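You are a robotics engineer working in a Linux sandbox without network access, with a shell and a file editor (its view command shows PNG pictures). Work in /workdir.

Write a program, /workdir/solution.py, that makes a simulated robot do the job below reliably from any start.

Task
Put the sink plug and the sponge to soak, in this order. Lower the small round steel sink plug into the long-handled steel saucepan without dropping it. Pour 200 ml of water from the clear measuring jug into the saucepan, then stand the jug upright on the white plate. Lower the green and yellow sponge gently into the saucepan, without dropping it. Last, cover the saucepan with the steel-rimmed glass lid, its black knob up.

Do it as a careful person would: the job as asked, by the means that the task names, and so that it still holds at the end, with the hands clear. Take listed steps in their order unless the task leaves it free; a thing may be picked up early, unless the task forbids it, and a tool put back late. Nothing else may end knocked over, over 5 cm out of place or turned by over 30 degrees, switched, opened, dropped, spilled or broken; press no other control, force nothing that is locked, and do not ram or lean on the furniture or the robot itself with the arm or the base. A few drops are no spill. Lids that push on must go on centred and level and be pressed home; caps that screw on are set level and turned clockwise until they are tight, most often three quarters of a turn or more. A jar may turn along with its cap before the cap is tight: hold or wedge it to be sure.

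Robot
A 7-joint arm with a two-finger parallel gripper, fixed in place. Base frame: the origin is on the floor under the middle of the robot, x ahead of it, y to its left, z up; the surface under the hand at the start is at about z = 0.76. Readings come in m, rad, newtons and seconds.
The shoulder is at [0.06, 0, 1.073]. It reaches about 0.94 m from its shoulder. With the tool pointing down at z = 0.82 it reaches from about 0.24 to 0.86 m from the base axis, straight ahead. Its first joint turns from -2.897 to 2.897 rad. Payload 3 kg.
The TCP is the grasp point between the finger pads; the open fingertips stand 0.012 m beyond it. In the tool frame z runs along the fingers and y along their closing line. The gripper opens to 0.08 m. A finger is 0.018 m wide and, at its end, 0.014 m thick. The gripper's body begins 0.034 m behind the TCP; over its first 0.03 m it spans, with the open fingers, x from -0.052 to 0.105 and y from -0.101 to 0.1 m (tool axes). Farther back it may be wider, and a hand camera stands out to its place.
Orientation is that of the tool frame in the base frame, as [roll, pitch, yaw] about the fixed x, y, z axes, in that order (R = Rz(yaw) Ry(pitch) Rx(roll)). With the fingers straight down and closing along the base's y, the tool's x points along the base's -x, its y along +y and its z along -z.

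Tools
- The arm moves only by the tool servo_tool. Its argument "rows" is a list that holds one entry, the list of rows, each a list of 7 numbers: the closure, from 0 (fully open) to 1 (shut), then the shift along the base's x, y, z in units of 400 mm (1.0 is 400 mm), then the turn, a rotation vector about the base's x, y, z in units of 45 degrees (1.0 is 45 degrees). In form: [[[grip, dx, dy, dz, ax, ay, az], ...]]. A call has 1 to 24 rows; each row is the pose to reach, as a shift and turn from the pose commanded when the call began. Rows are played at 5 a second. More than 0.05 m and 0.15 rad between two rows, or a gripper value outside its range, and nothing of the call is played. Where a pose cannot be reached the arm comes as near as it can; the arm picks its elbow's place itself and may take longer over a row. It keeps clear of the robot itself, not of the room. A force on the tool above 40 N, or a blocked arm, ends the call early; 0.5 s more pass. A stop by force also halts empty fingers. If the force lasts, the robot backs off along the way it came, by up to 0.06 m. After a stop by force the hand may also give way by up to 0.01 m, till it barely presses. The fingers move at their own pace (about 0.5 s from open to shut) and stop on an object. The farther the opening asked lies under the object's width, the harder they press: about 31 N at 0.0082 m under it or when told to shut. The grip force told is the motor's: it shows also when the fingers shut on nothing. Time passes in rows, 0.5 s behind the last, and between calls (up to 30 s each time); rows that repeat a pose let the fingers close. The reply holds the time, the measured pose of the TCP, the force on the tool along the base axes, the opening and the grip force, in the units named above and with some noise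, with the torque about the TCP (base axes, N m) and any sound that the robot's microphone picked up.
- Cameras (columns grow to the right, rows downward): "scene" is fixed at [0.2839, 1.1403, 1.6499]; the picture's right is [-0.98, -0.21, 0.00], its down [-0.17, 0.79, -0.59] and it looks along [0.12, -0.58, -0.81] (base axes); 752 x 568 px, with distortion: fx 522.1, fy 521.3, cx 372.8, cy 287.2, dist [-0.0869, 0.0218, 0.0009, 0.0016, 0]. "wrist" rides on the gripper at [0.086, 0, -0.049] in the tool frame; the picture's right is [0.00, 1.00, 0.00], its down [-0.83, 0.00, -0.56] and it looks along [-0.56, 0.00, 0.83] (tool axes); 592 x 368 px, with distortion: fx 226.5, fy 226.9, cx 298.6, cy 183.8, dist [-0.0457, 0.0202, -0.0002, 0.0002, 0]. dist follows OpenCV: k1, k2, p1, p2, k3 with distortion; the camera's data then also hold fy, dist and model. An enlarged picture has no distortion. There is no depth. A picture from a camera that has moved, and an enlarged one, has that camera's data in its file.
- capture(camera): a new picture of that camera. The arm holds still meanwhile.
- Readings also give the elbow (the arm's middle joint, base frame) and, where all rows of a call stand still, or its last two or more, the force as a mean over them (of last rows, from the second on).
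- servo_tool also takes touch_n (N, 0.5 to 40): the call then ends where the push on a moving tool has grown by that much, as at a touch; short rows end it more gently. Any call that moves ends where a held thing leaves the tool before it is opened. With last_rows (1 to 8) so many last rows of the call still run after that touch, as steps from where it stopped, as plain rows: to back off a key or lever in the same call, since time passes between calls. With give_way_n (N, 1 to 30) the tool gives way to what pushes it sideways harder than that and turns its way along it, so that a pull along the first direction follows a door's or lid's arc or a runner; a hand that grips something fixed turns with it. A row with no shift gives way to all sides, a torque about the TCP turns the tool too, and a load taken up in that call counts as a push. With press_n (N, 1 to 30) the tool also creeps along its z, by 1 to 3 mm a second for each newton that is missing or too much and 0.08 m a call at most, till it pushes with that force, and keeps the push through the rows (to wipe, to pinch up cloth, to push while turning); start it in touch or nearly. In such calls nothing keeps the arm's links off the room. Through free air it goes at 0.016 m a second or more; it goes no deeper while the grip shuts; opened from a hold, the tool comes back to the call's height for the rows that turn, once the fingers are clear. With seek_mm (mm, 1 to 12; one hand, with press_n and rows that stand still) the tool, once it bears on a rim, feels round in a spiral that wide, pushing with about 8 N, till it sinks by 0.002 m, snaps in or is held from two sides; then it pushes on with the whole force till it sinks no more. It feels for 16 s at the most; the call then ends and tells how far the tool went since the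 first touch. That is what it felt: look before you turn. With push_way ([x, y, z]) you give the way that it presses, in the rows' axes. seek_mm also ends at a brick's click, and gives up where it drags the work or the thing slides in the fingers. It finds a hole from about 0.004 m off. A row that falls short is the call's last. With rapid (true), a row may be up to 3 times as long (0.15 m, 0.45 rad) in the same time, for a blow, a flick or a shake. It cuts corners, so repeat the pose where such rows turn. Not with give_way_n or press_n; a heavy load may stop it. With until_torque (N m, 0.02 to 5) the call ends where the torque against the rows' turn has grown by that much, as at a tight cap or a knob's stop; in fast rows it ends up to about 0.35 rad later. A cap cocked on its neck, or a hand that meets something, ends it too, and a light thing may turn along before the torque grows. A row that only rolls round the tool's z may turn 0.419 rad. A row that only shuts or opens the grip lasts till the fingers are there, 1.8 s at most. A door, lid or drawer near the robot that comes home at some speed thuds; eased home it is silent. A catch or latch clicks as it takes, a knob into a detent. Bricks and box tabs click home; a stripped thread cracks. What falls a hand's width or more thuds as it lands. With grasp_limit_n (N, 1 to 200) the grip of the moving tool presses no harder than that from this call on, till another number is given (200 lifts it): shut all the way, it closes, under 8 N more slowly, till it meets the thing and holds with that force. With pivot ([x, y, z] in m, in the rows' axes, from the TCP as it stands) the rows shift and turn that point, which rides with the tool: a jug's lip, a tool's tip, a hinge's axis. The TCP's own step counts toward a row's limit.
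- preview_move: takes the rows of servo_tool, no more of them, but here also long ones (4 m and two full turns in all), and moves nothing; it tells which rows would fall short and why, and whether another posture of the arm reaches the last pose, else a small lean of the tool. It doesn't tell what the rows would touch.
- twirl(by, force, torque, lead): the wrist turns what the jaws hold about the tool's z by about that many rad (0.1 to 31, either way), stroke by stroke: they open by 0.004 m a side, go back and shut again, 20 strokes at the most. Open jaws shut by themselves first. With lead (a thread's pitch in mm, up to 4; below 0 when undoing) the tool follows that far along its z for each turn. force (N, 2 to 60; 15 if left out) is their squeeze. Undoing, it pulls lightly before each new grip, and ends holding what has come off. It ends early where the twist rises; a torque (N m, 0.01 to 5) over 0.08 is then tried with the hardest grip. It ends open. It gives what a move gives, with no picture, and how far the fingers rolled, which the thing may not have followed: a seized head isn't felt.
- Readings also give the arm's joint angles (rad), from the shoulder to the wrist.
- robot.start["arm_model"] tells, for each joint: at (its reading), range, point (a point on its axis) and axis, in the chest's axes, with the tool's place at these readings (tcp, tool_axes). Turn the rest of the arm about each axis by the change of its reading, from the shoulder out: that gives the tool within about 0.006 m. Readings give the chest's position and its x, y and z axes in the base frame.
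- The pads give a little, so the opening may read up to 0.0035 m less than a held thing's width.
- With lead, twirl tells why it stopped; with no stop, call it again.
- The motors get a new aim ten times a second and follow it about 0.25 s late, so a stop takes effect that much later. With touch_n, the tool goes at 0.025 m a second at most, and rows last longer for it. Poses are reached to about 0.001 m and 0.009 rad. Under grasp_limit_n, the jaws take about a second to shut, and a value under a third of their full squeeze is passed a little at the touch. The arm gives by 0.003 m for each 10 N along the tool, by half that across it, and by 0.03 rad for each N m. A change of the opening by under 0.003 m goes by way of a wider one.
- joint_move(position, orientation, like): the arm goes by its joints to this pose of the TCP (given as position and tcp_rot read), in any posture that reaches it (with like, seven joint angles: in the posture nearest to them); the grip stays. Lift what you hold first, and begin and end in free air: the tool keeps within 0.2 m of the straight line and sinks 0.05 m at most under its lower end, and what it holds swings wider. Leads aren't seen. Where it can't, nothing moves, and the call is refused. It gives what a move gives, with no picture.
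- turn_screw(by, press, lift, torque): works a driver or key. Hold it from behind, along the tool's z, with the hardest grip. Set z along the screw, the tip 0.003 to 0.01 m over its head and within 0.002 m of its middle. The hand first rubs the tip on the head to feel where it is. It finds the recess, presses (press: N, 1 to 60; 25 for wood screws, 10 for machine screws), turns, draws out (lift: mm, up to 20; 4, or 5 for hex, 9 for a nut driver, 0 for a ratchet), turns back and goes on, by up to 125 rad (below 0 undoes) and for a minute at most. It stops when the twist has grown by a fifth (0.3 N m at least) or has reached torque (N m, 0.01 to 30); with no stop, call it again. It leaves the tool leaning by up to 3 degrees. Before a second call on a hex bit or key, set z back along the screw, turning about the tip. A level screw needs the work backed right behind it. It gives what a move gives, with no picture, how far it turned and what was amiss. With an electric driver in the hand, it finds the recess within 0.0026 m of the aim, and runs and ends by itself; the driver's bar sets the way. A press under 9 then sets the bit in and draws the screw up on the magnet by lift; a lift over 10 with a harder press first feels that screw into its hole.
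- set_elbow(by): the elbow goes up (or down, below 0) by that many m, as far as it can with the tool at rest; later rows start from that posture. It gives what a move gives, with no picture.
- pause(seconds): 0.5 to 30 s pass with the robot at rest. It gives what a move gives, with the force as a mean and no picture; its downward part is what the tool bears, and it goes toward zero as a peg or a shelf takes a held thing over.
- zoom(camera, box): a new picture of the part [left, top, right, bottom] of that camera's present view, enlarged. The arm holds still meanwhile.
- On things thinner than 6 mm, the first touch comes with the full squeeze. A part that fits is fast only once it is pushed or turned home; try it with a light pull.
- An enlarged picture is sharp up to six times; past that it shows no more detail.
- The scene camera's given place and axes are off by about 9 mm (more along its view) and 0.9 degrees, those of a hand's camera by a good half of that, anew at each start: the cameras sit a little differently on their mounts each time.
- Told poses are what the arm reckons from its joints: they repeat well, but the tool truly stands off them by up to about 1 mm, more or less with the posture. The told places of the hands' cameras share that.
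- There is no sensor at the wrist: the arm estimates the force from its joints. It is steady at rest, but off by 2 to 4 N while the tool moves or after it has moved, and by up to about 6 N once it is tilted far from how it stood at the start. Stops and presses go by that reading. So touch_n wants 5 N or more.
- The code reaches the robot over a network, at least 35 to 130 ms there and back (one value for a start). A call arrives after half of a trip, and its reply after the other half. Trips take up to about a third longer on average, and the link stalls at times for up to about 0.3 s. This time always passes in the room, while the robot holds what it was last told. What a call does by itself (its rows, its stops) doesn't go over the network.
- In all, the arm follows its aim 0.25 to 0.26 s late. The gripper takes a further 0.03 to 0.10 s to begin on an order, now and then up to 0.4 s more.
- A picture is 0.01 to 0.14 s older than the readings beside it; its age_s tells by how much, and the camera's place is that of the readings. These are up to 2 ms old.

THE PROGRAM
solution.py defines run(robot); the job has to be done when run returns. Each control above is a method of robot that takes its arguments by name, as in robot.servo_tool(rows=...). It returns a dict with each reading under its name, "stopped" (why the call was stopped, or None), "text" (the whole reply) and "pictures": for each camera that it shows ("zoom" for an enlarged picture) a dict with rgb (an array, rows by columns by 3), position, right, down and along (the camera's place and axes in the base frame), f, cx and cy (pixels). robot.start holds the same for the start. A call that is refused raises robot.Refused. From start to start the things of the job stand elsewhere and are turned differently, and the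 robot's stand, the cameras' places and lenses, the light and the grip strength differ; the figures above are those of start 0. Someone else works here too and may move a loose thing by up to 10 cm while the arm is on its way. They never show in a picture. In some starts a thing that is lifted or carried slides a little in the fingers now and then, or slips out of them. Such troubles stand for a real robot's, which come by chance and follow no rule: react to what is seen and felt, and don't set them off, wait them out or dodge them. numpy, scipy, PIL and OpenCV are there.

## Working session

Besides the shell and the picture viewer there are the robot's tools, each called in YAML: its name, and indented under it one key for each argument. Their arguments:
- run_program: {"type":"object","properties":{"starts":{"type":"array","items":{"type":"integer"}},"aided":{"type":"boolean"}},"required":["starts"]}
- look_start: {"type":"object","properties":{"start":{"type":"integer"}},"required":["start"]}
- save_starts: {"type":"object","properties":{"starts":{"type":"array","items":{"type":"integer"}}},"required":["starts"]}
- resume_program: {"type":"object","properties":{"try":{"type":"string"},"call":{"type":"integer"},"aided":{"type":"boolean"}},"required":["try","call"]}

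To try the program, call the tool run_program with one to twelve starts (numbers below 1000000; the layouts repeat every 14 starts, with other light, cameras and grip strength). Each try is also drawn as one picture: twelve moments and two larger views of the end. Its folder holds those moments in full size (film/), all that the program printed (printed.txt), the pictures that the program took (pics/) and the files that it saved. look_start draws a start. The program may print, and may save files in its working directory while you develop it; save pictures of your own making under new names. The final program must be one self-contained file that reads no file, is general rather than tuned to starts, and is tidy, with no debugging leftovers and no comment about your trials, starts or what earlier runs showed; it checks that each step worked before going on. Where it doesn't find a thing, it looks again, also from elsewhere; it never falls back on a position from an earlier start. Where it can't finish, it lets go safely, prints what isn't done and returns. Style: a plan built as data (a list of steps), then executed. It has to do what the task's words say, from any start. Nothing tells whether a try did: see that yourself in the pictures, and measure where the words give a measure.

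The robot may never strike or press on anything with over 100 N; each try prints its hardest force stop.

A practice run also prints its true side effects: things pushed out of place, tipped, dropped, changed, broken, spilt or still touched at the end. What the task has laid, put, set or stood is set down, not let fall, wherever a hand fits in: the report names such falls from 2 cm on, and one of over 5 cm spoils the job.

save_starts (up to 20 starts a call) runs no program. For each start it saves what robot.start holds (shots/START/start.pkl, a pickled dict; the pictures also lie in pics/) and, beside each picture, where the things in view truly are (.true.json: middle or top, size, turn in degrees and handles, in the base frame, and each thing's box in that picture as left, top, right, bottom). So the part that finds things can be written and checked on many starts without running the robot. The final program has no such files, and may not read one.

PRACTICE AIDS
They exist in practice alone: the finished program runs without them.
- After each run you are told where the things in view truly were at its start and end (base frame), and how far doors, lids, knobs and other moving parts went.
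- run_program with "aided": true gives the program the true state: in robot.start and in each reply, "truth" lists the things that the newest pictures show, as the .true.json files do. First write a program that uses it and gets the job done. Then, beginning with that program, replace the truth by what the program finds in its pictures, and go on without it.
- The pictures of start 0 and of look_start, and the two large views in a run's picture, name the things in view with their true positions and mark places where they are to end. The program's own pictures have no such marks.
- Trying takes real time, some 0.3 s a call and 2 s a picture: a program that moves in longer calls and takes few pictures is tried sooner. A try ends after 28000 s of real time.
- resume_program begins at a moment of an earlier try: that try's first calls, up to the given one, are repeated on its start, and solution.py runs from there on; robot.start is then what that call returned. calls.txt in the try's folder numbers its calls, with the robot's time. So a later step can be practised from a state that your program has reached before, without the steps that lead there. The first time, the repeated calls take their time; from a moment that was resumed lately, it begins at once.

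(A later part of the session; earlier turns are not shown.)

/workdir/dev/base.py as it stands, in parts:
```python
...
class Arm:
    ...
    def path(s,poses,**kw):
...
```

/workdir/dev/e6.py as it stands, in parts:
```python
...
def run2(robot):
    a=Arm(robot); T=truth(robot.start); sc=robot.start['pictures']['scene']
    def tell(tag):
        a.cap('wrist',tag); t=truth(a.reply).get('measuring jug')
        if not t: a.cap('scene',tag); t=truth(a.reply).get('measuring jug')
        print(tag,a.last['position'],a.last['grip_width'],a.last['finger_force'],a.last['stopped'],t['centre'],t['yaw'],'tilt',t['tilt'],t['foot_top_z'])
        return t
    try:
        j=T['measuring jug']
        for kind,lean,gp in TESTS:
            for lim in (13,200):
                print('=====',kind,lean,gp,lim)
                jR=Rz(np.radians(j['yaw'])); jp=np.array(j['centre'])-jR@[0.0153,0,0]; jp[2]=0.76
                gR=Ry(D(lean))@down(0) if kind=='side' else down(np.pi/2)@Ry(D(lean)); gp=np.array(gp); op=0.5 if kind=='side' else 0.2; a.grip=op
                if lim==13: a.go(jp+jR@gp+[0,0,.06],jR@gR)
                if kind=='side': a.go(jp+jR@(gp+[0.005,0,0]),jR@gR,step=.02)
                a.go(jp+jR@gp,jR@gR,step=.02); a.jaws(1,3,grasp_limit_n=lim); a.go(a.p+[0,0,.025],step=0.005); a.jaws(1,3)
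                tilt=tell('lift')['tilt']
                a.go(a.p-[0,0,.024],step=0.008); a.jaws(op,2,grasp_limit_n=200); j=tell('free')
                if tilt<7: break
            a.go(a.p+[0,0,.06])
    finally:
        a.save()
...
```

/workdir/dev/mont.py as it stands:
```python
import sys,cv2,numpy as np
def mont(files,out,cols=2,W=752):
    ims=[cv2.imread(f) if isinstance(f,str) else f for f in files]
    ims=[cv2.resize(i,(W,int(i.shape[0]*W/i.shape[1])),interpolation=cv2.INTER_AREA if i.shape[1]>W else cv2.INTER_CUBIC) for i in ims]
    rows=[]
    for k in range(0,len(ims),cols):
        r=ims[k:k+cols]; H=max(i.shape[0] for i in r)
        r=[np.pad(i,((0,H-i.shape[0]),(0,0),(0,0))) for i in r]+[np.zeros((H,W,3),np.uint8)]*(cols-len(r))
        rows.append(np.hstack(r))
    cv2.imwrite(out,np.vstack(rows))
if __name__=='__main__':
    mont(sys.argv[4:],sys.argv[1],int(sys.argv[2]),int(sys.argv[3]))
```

```bash
cd /workdir; d=$(ls -d runs/* | tail -1); echo $d; cut -c1-220 $d/log.txt
```

```text
runs/007_start3
===== side 0 [0.066, 0, 0.128] 13
lift [0.2049, 0.5671, 0.9132] 0.0218 12.3 None [0.209, 0.613, 0.853] -95.0 tilt 5 [0.773, 0.933]
free [0.205, 0.5672, 0.8907] 0.0401 0.1 None [0.205, 0.617, 0.832] -99.0 tilt 0 [0.76, 0.905]
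===== side 20 [0.069, 0, 0.128] 13
lift [0.1966, 0.5639, 0.9131] 0.0218 12.6 None [0.205, 0.615, 0.855] -99.0 tilt 3 [0.777, 0.932]
free [0.1967, 0.5632, 0.8918] 0.0398 0.2 None [0.209, 0.615, 0.832] -95.0 tilt 0 [0.76, 0.905]
===== side 20 [0.069, 0, 0.121] 13
lift [0.2043, 0.5618, 0.9062] 0.0 16.9 None [0.208, 0.612, 0.856] -94.0 tilt 8 [0.772, 0.939]
free [0.2044, 0.5616, 0.8823] 0.0401 0.1 None [0.204, 0.614, 0.832] -99.0 tilt 0 [0.76, 0.905]
===== side 20 [0.069 0.    0.121] 200
lift [0.1952, 0.5611, 0.9061] 0.0 16.4 None [0.202, 0.613, 0.858] -98.0 tilt 5 [0.778, 0.939]
free [0.1962, 0.5614, 0.8824] 0.0401 0.1 None [0.195, 0.616, 0.834] -105.0 tilt 1 [0.76, 0.908]
===== side 33 [0.0705, 0, 0.126] 13
lift [0.1812, 0.5628, 0.9107] 0.0 16.4 None [0.176, 0.557, 0.832] -100.0 tilt 0 [0.76, 0.905]
free [0.1808, 0.5631, 0.8872] 0.0396 0.1 None [0.176, 0.554, 0.833] -96.0 tilt 0 [0.76, 0.906]
===== across 0 [0.0795, 0, 0.114] 13
lift [0.1696, 0.4898, 0.8988] 0.048 12.5 None [0.176, 0.549, 0.851] -96.0 tilt 4 [0.773, 0.929]
free [0.1696, 0.4908, 0.8778] 0.0641 0.0 None [0.175, 0.551, 0.832] -96.0 tilt 0 [0.76, 0.905]
===== across -25 [0.0795, 0, 0.124] 13
lift [0.1682, 0.487, 0.9092] 0.048 12.3 None [0.173, 0.548, 0.853] -95.0 tilt 2 [0.777, 0.93]
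free [0.1687, 0.4867, 0.8869] 0.0641 0.0 None [0.174, 0.548, 0.832] -95.0 tilt 0 [0.76, 0.905]
```

```bash
cd /workdir; sed -i "s/^TESTS=.*/TESTS=[('side',25,[0.069,0,0.130]),('side',25,[0.069,0,0.135]),('side',25,[0.069,0,0.139]),('side',40,[0.071,0,0.130]),('side',33,[0.0705,0,0.126]),('side',10,[0.066,0,0.130]),('side',25,[0.072,0,0.130])]/; s/for lim in (13,200)/for lim in (200,)/; s/if lim==13: a.go(jp+jR@gp+\[0,0,.06\]/if a.p[2]>1: a.go(jp+jR@gp+[0,0,.06]/; s/^            a.go(a.p+\[0,0,.06\])//; s/a.go(a.p+\[0,0,.025\],step=0.005); a.jaws(1,3)/tell('shut'); a.go(a.p+[0,0,.025],step=0.005); a.jaws(1,3)/" dev/e6.py; cat dev/base.py dev/kin.py dev/e6.py > solution.py
```

```text
(no output)
```

run_program:
  starts: [3]
  aided: true

```text
start 3: the program ran to its end; ended at 69 s after 71 calls; force stops 0; side effects: none; picture: runs/008_start3/film.png
truly, at the start (base frame, m): plug middle [0.248, 0.383, 0.773], turned 80.0 degrees; saucepan middle [0.483, 0.65, 0.809], turned 0.0 degrees; measuring jug middle [0.209, 0.618, 0.832], turned -95.0 degrees; side plate middle [0.209, 0.887, 0.77], turned 87.0 degrees; sponge middle [0.078, 0.441, 0.776]; saucepan lid middle [0.643, 0.413, 0.789], turned -79.0 degrees; storage jar lid middle [0.055, 0.665, 0.894], turned 12.0 degrees
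truly, at the end (base frame, m): saucepan middle [0.483, 0.65, 0.809], turned 0.0 degrees; measuring jug middle [0.2, 0.62, 0.832], turned -108.0 degrees; side plate middle [0.209, 0.887, 0.77], turned 87.0 degrees; sponge middle [0.078, 0.441, 0.776]; saucepan lid middle [0.643, 0.413, 0.789], turned -79.0 degrees; storage jar lid middle [0.055, 0.665, 0.894], turned 12.0 degrees; storage jar middle [0.055, 0.665, 0.829], turned 12.0 degrees; spoon middle [-0.055, 0.685, 0.769], turned 94.0 degrees; teaspoon middle [-0.12, 0.675, 0.767], turned 87.0 degrees; almond bowl middle [0.03, 0.865, 0.783], turned 0.0 degrees; cashew bowl middle [-0.09, 0.825, 0.78], turned 0.0 degrees; kitchen scale tare button middle [-0.245, 0.634, 0.779], slid to -0.0 (shut 0.0, open 0.002); cardamom bowl middle [0.035, 0.975, 0.774], turned 0.0 degrees
truly, parts that move: kitchen scale tare button slides from 0 (shut) to 2 (open) mm: -0 at the start, -0 to -0 on the way, -0 at the end
```

```bash
cd /workdir; d=$(ls -d runs/* | tail -1); echo $d; cut -c1-220 $d/log.txt; rm -f view/a.png; python3 -c "
import sys,pickle,cv2
sys.path.insert(0,'dev')
from mont import mont
ims=[]
for n in (1,4,6,10,13):
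    S=pickle.load(open(f'runs/005_start{n}/shots.pkl','rb'))
    ims+=[S[i]['rgb'][...,::-1] for i in (2,4,9)]
mont(ims,'view/a.png',3,540)"
```

```text
runs/008_start3
===== side 25 [0.069, 0, 0.13] 200
shut [0.2042, 0.5642, 0.8902] 0.0218 21.1 None [0.209, 0.62, 0.833] -95.0 tilt 0 [0.76, 0.905]
lift [0.2048, 0.5644, 0.915] 0.0218 20.8 None [0.209, 0.615, 0.853] -95.0 tilt 4 [0.774, 0.932]
free [0.205, 0.5639, 0.8941] 0.0398 0.0 None [0.209, 0.619, 0.832] -96.0 tilt 0 [0.76, 0.905]
===== side 25 [0.069, 0, 0.135] 200
shut [0.2033, 0.5654, 0.8953] 0.0218 21.5 None [0.209, 0.62, 0.833] -96.0 tilt 0 [0.76, 0.905]
lift [0.2032, 0.5653, 0.9198] 0.0218 21.3 None [0.209, 0.617, 0.854] -96.0 tilt 3 [0.776, 0.931]
free [0.2038, 0.5655, 0.8991] 0.0398 0.1 None [0.206, 0.62, 0.832] -100.0 tilt 0 [0.76, 0.905]
===== side 25 [0.069, 0, 0.139] 200
shut [0.1964, 0.5667, 0.8986] 0.0218 20.3 None [0.206, 0.622, 0.833] -100.0 tilt 0 [0.76, 0.905]
lift [0.1968, 0.5664, 0.924] 0.0218 20.8 None [0.205, 0.613, 0.851] -100.0 tilt 8 [0.767, 0.935]
free [0.197, 0.5668, 0.9026] 0.0398 0.0 None [0.203, 0.621, 0.832] -104.0 tilt 0 [0.76, 0.905]
===== side 40 [0.071, 0, 0.13] 200
shut [0.1893, 0.5666, 0.8903] 0.0218 20.6 None [0.203, 0.622, 0.833] -104.0 tilt 0 [0.76, 0.905]
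lift [0.1896, 0.5668, 0.9146] 0.0218 21.8 None [0.203, 0.618, 0.853] -104.0 tilt 4 [0.774, 0.932]
free [0.1891, 0.5661, 0.8936] 0.0398 0.0 None [0.2, 0.621, 0.832] -108.0 tilt 0 [0.76, 0.905]
===== side 33 [0.0705, 0, 0.126] 200
shut [0.1831, 0.5683, 0.886] 0.0218 20.7 None [0.2, 0.621, 0.833] -108.0 tilt 0 [0.76, 0.905]
lift [0.1829, 0.5683, 0.9104] 0.0218 21.1 None [0.2, 0.62, 0.856] -108.0 tilt 1 [0.782, 0.93]
free [0.1832, 0.5685, 0.8869] 0.0398 0.1 None [0.201, 0.62, 0.832] -108.0 tilt 0 [0.76, 0.905]
===== side 10 [0.066, 0, 0.13] 200
shut [0.1851, 0.5718, 0.8903] 0.0218 21.0 None [0.201, 0.622, 0.832] -108.0 tilt 0 [0.76, 0.905]
lift [0.1847, 0.572, 0.9153] 0.0218 21.3 None [0.2, 0.621, 0.857] -108.0 tilt 1 [0.783, 0.93]
free [0.1853, 0.572, 0.8913] 0.0398 0.0 None [0.201, 0.622, 0.832] -108.0 tilt 0 [0.76, 0.905]
===== side 25 [0.072, 0, 0.13] 200
shut [0.1833, 0.5679, 0.8903] 0.0218 20.8 None [0.201, 0.622, 0.833] -108.0 tilt 0 [0.76, 0.905]
lift [0.1838, 0.5685, 0.9139] 0.0218 21.1 None [0.198, 0.611, 0.846] -108.0 tilt 10 [0.759, 0.933]
free [0.1831, 0.5685, 0.8912] 0.0398 0.1 None [0.2, 0.62, 0.832] -108.0 tilt 0 [0.76, 0.905]
```

View /workdir/view/a.png

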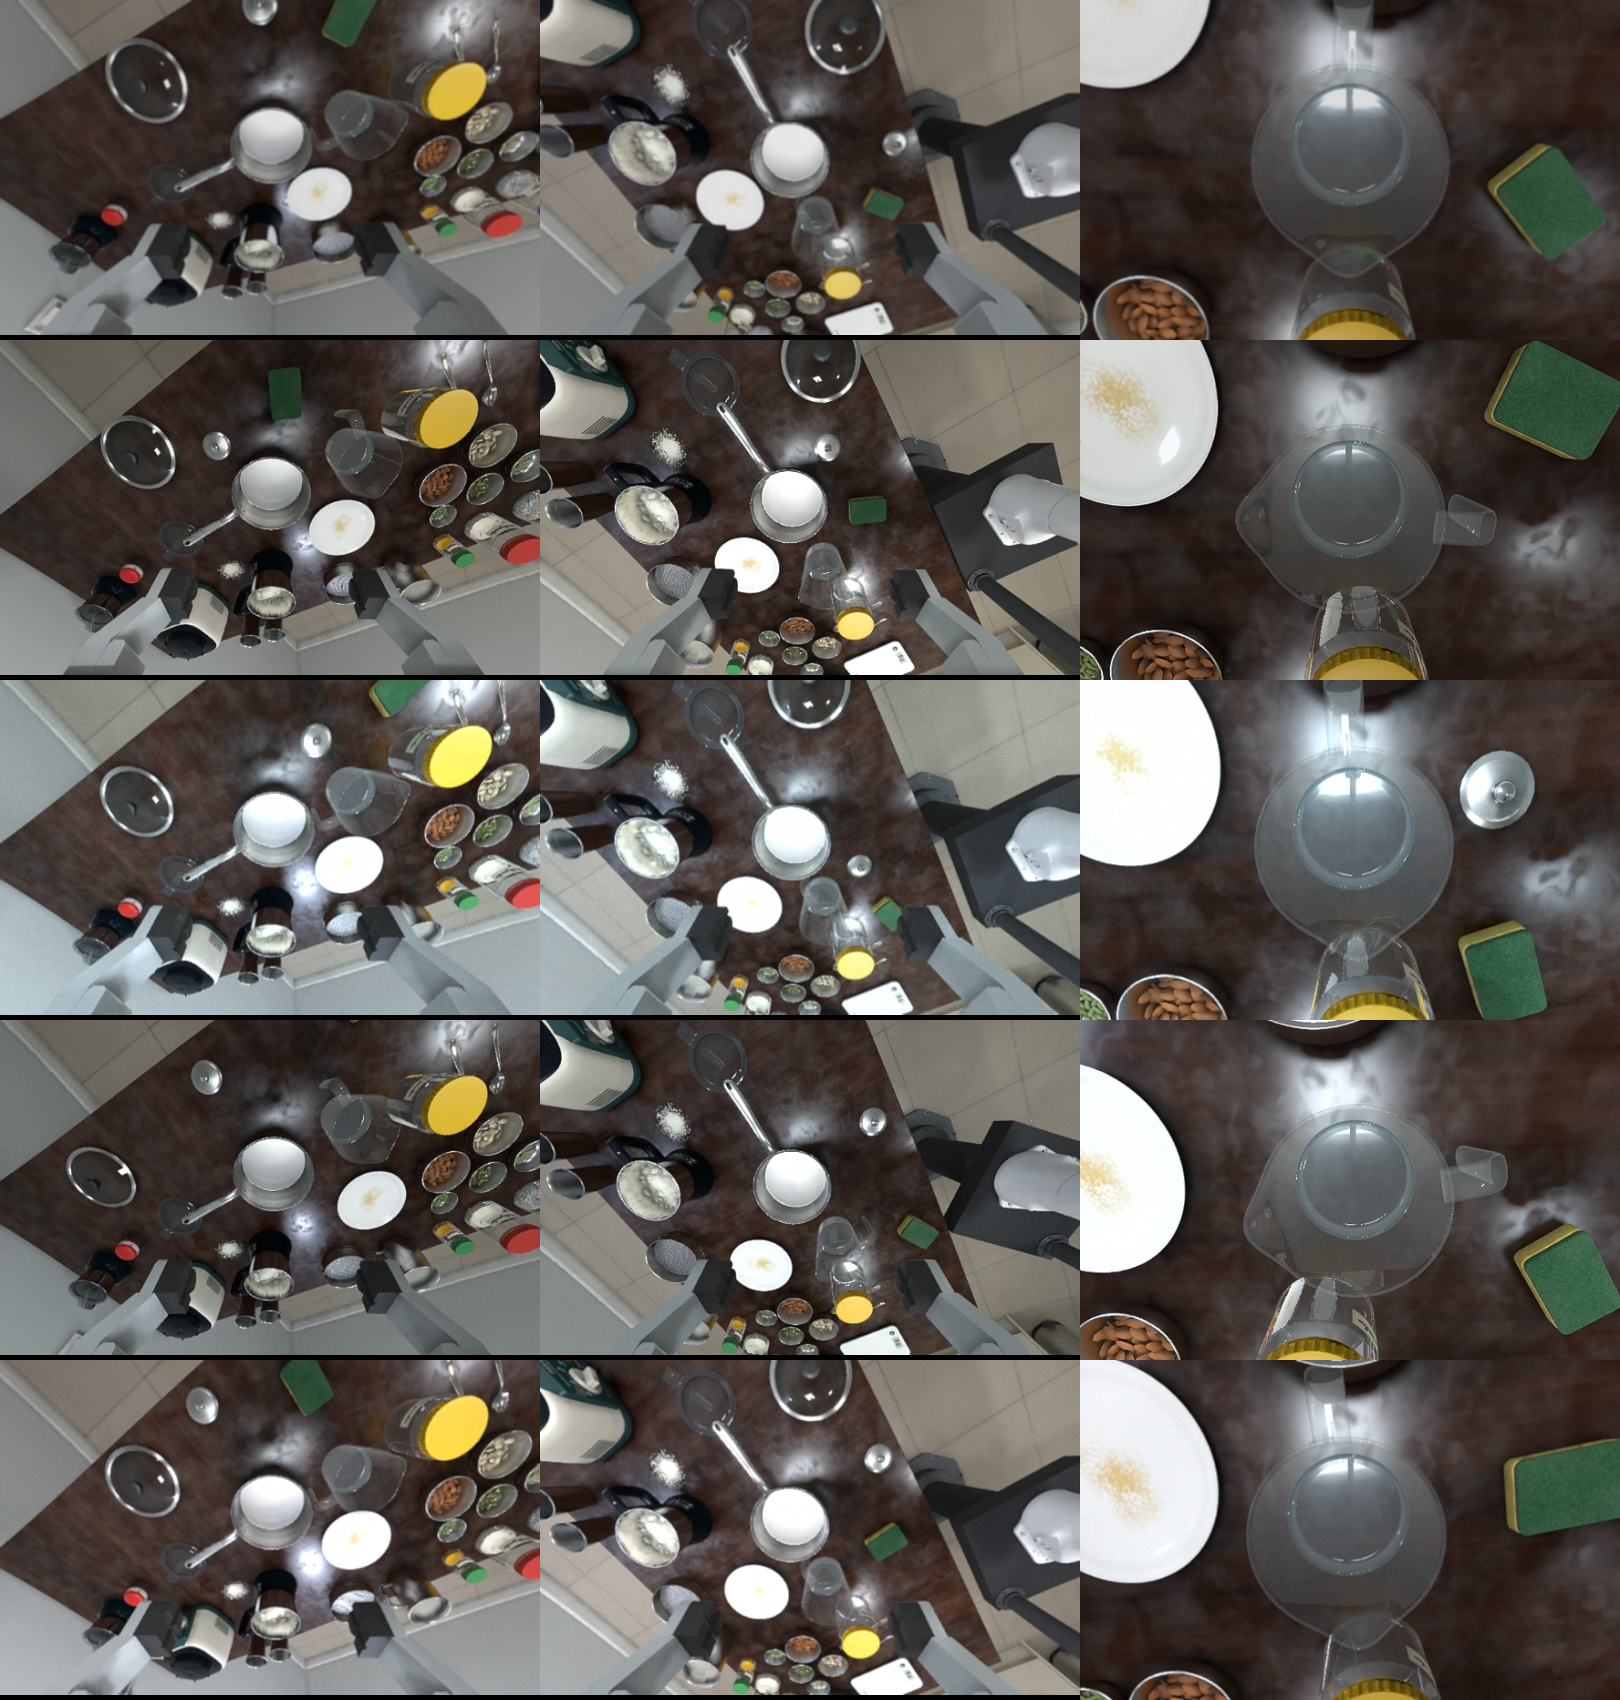

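```bash
cd /workdir && ls . dev runs && cat dev/base.py dev/kin.py dev/geo.py
```

```text
.:
dev
pics
runs
shots
solution.py
start0
starts.txt
view

dev:
base.py
e1.py
e2.py
e3.py
e4.py
e5.py
e6.py
g1.py
g2.py
g3.py
g4.py
geo.py
kin.py
mont.py
sh.py
x1.npy

runs:
002_start8
003_start8
004_start0
005_start1
005_start10
005_start12
005_start13
005_start14
005_start2
005_start3
005_start4
005_start5
005_start6
005_start7
005_start9
006_start3
007_start3
008_start3
import pickle, time
import numpy as np
from scipy.spatial.transform import Rotation as Rot

def rot(v): return Rot.from_rotvec(v).as_matrix()
def rvec(R): return Rot.from_matrix(R).as_rotvec()
def unit(v):
    v=np.asarray(v,float); return v/np.linalg.norm(v)
def down(yaw):
    """tool x along heading yaw"""
    x=np.array([np.cos(yaw),np.sin(yaw),0]); z=np.array([0,0,-1.])
    return np.column_stack([x,np.cross(z,x),z])
CAM=np.array([0.086,0,-0.049]); ALONG=np.array([-0.5627,0,0.8267])
class Arm:
    def __init__(s,robot):
        s.r=robot; s.last=robot.start; s.grip=0.0 if robot.start['grip_width']>0.078 else 1.0; s.sync(); s.shots=[]
    def meas(s):
        return np.array(s.last['position']),Rot.from_euler('xyz',s.last['tcp_rot']).as_matrix()
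    def sync(s):
        s.p,s.R=s.meas()
    def show(s,tag):
        l=s.last; print(tag,'t',l['t'],'p',l['position'],'rot',l['tcp_rot'],'F',l['contact_force'],'T',l['ft_torque'],'w',l['grip_width'],l['finger_force'],'stop',l['stopped'])
    def path(s,poses,**kw):
        for i in range(0,len(poses),24):
            part=poses[i:i+24]
            rows=[[s.grip,*((p-s.p)/0.4),*(rvec(R@s.R.T)/(np.pi/4))] for p,R in part]
            s.last=s.r.servo_tool(rows=[[[float(v) for v in r] for r in rows]],**kw)
            if s.last['stopped']:
                s.sync(); return False
            s.p,s.R=part[-1]
        return True
    def go(s,p=None,R=None,step=0.04,turn=0.12,**kw):
        p=s.p if p is None else np.array(p,float); R=s.R if R is None else R
        w=rvec(R@s.R.T); n=int(max(1,np.ceil(np.linalg.norm(p-s.p)/step),np.ceil(np.linalg.norm(w)/turn)))
        return s.path([(s.p+(p-s.p)*k/n,rot(w*k/n)@s.R) for k in range(1,n+1)],**kw)
    def jaws(s,g,n=3,**kw):
        s.grip=g; s.path([(s.p,s.R)]*n,**kw)
    def jm(s,p,R,like=None):
        kw={} if like is None else dict(like=[float(v) for v in like])
        s.last=s.r.joint_move(position=[float(v) for v in p],orientation=[float(v) for v in Rot.from_matrix(R).as_euler('xyz')],**kw); s.sync()
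        if not s.last['stopped']: s.p,s.R=np.array(p,float),R
    def cap(s,cam,tag=''):
        r=s.r.capture(camera=cam); pic=r['pictures'][cam]; s.keep(r,pic,cam,tag); return pic
    def zoom(s,cam,box,tag=''):
        r=s.r.zoom(camera=cam,box=[int(v) for v in box]); pic=r['pictures']['zoom']; s.keep(r,pic,cam,tag); return pic
    def keep(s,r,pic,cam,tag):
        s.reply=r
        d=dict(pic); d.update(cam=cam,tag=tag,tcp=s.last['position'],rot=s.last['tcp_rot'],q=s.last['joint angles'],truth=r.get('truth'),width=s.last['grip_width']); s.shots.append(d)
    def save(s):
        pickle.dump(s.shots,open('shots.pkl','wb'))
def proj(pic,P):
    d=np.asarray(P,float)-pic['position']; z=d@pic['along']
    return np.array([pic['cx']+pic['f']*(d@pic['right'])/z,pic['cy']+pic['f']*(d@pic['down'])/z]),z
def box(pic,P,r):
    (u,v),z=proj(pic,P); h=pic['f']*r/z; H,W=pic['rgb'].shape[:2]
    return [max(0,u-h),max(0,v-h),min(W,u+h),min(H,v+h)]
def truth(reply):
    t=reply['truth']
    if isinstance(t,dict): t=t.get('things',t)
    return {x['name']:x for x in t}
def view_pose(target,head,elev,dist):
    """camera looks along heading head, elev below the horizon"""
    R0=down(head+np.pi); side=np.array([-np.sin(head),np.cos(head),0])
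    R=rot(side*(elev-np.arcsin(0.8267)))@R0
    cam=np.array(target)-dist*(R@ALONG)
    return cam-R@CAM,R
class Chain:
    def __init__(s,start):
        m=start['arm_model']; chest=np.array(start['chest position'])
        s.at=np.array(m['at']); s.low,s.high=np.array(m['range']).T
        s.points=np.array(m['point'])+chest; s.axes=np.array([unit(a) for a in m['axis']]); s.tcp=np.array(m['tcp'])+chest
        s.tool=Rot.from_matrix(np.array(m['tool_axes']).T).as_matrix()
        s.K=np.array([np.cross(np.eye(3),a) for a in s.axes])
    def forward(s,q):
        n=len(q); R=np.tile(np.eye(3),(n,1,1)); t=np.zeros((n,3)); P=[];A=[]
        for j in range(7):
            P.append(R@s.points[j]+t); A.append(R@s.axes[j]); d=(q[:,j]-s.at[j])[:,None,None]; K=s.K[j]
            R=R@(np.eye(3)+np.sin(d)*K+(1-np.cos(d))*(K@K)); t=P[-1]-R@s.points[j]
        return R@s.tcp+t,R@s.tool,np.stack(P,1),np.stack(A,1)
    def solve(s,p,R,rel):
        p=np.atleast_2d(p); R=np.reshape(R,(-1,3,3)); n=len(p)
        q=np.tile([0,0.3,0,1.8,0,1.0,0],(n,1)); q[:,0]=np.arctan2(p[:,1],p[:,0]-0.06); q[:,6]=-np.asarray(rel)
        W=np.array([1,1,0.0,1,1,1,1.])
        for _ in range(25):
            a,B,P,A=s.forward(q); e=np.c_[p-a,0.3*rvec(R@B.transpose(0,2,1))]
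            J=np.concatenate([np.cross(A,a[:,None]-P),0.3*A],2).transpose(0,2,1)*W
            dq=(J.transpose(0,2,1)@np.linalg.solve(J@J.transpose(0,2,1)+1e-4*np.eye(6),e[...,None]))[...,0]*W
            q=np.clip(q+dq/np.maximum(1,abs(dq).max(1)/0.4)[:,None],s.low,s.high)
        return q,np.linalg.norm(e,axis=1)
import pickle,sys,cv2,numpy as np
from scipy.optimize import least_squares
from scipy.ndimage import map_coordinates, gaussian_filter1d
sys.path.insert(0,'dev')
from base import rot,rvec,unit
from mont import mont
def project(pic,P,corr=np.zeros(6)):
    A=np.column_stack([pic['right'],pic['down'],pic['along']])
    d=((np.asarray(P,float)-pic['position'])@A-corr[:3])@rot(corr[3:])
    x=d[...,0]/d[...,2]; y=d[...,1]/d[...,2]
    if 'dist' in pic:
        k1,k2,p1,p2,k3=pic['dist']; r2=x*x+y*y; s=1+k1*r2+k2*r2*r2
        x,y=x*s+2*p1*x*y+p2*(r2+2*x*x),y*s+p1*(r2+2*y*y)+2*p2*x*y
    return np.stack([pic['cx']+pic['f']*x,pic['cy']+pic.get('fy',pic['f'])*y],-1)
def ray(pic,uv,corr=np.zeros(6)):
    A=np.column_stack([pic['right'],pic['down'],pic['along']])
    d=np.array([(uv[0]-pic['cx'])/pic['f'],(uv[1]-pic['cy'])/pic['f'],1])
    return pic['position']+A@corr[:3],unit(A@rot(corr[3:])@d)
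def circ(x,y,r,z,n=120,a0=0,a1=2*np.pi):
    a=np.linspace(a0,a1,n); return np.column_stack([x+r*np.cos(a),y+r*np.sin(a),np.full(n,z)])
def edges(pic,uv,w,mode,inner=None):
    g=pic.setdefault('g',cv2.GaussianBlur(pic['rgb'].astype(np.float32).mean(2),(0,0),0.7))
    t=np.gradient(uv,axis=0); t/=np.linalg.norm(t,axis=1)[:,None]; n=np.column_stack([t[:,1],-t[:,0]])
    if ((uv-uv.mean(0))*n).sum()<0: n=-n
    s=np.arange(-w,w+.01,0.25)
    P=uv[:,None]+s[None,:,None]*n[:,None]
    I=np.mean([map_coordinates(g,[P[...,1]+k*t[:,1:2],P[...,0]+k*t[:,0:1]],order=1,mode='nearest') for k in(-2,-1,0,1,2)],0)
    if mode=='ridge': D=-gaussian_filter1d(I,4,axis=1,order=2,mode='nearest')*16
    else:
        D=-gaussian_filter1d(I,2,axis=1,order=1,mode='nearest')*4
        if mode=='abs': D=abs(D)
        if mode=='neg': D=-D
    k=D.argmax(1); ii=np.arange(len(k)); kk=np.clip(k,1,len(s)-2); a,b,c=D[ii,kk-1],D[ii,kk],D[ii,kk+1]; q=P[ii,k]+n*(0.25*np.clip(0.5*(a-c)/(a-2*b+c-1e-9),-1,1))[:,None]; st=D.max(1)
    H,W=g.shape; ok=(uv[:,0]>w)&(uv[:,0]<W-w)&(uv[:,1]>w)&(uv[:,1]<H-w)&(k>1)&(k<len(s)-2)
    return q,n,st*ok
def draw(pic,curves,corr,scale=2,gain=1.0):
    im=cv2.resize(np.clip(pic['rgb'][...,::-1]*gain,0,255).astype(np.uint8),None,fx=scale,fy=scale,interpolation=cv2.INTER_CUBIC)
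    for c in curves:
        for u,v in project(pic,c,corr):
            if abs(u)<5000 and abs(v)<5000: cv2.circle(im,(int(((u+.5)*scale-.5)*16),int(((v+.5)*scale-.5)*16)),16,(0,255,0),-1,cv2.LINE_AA,4)
    return im
```

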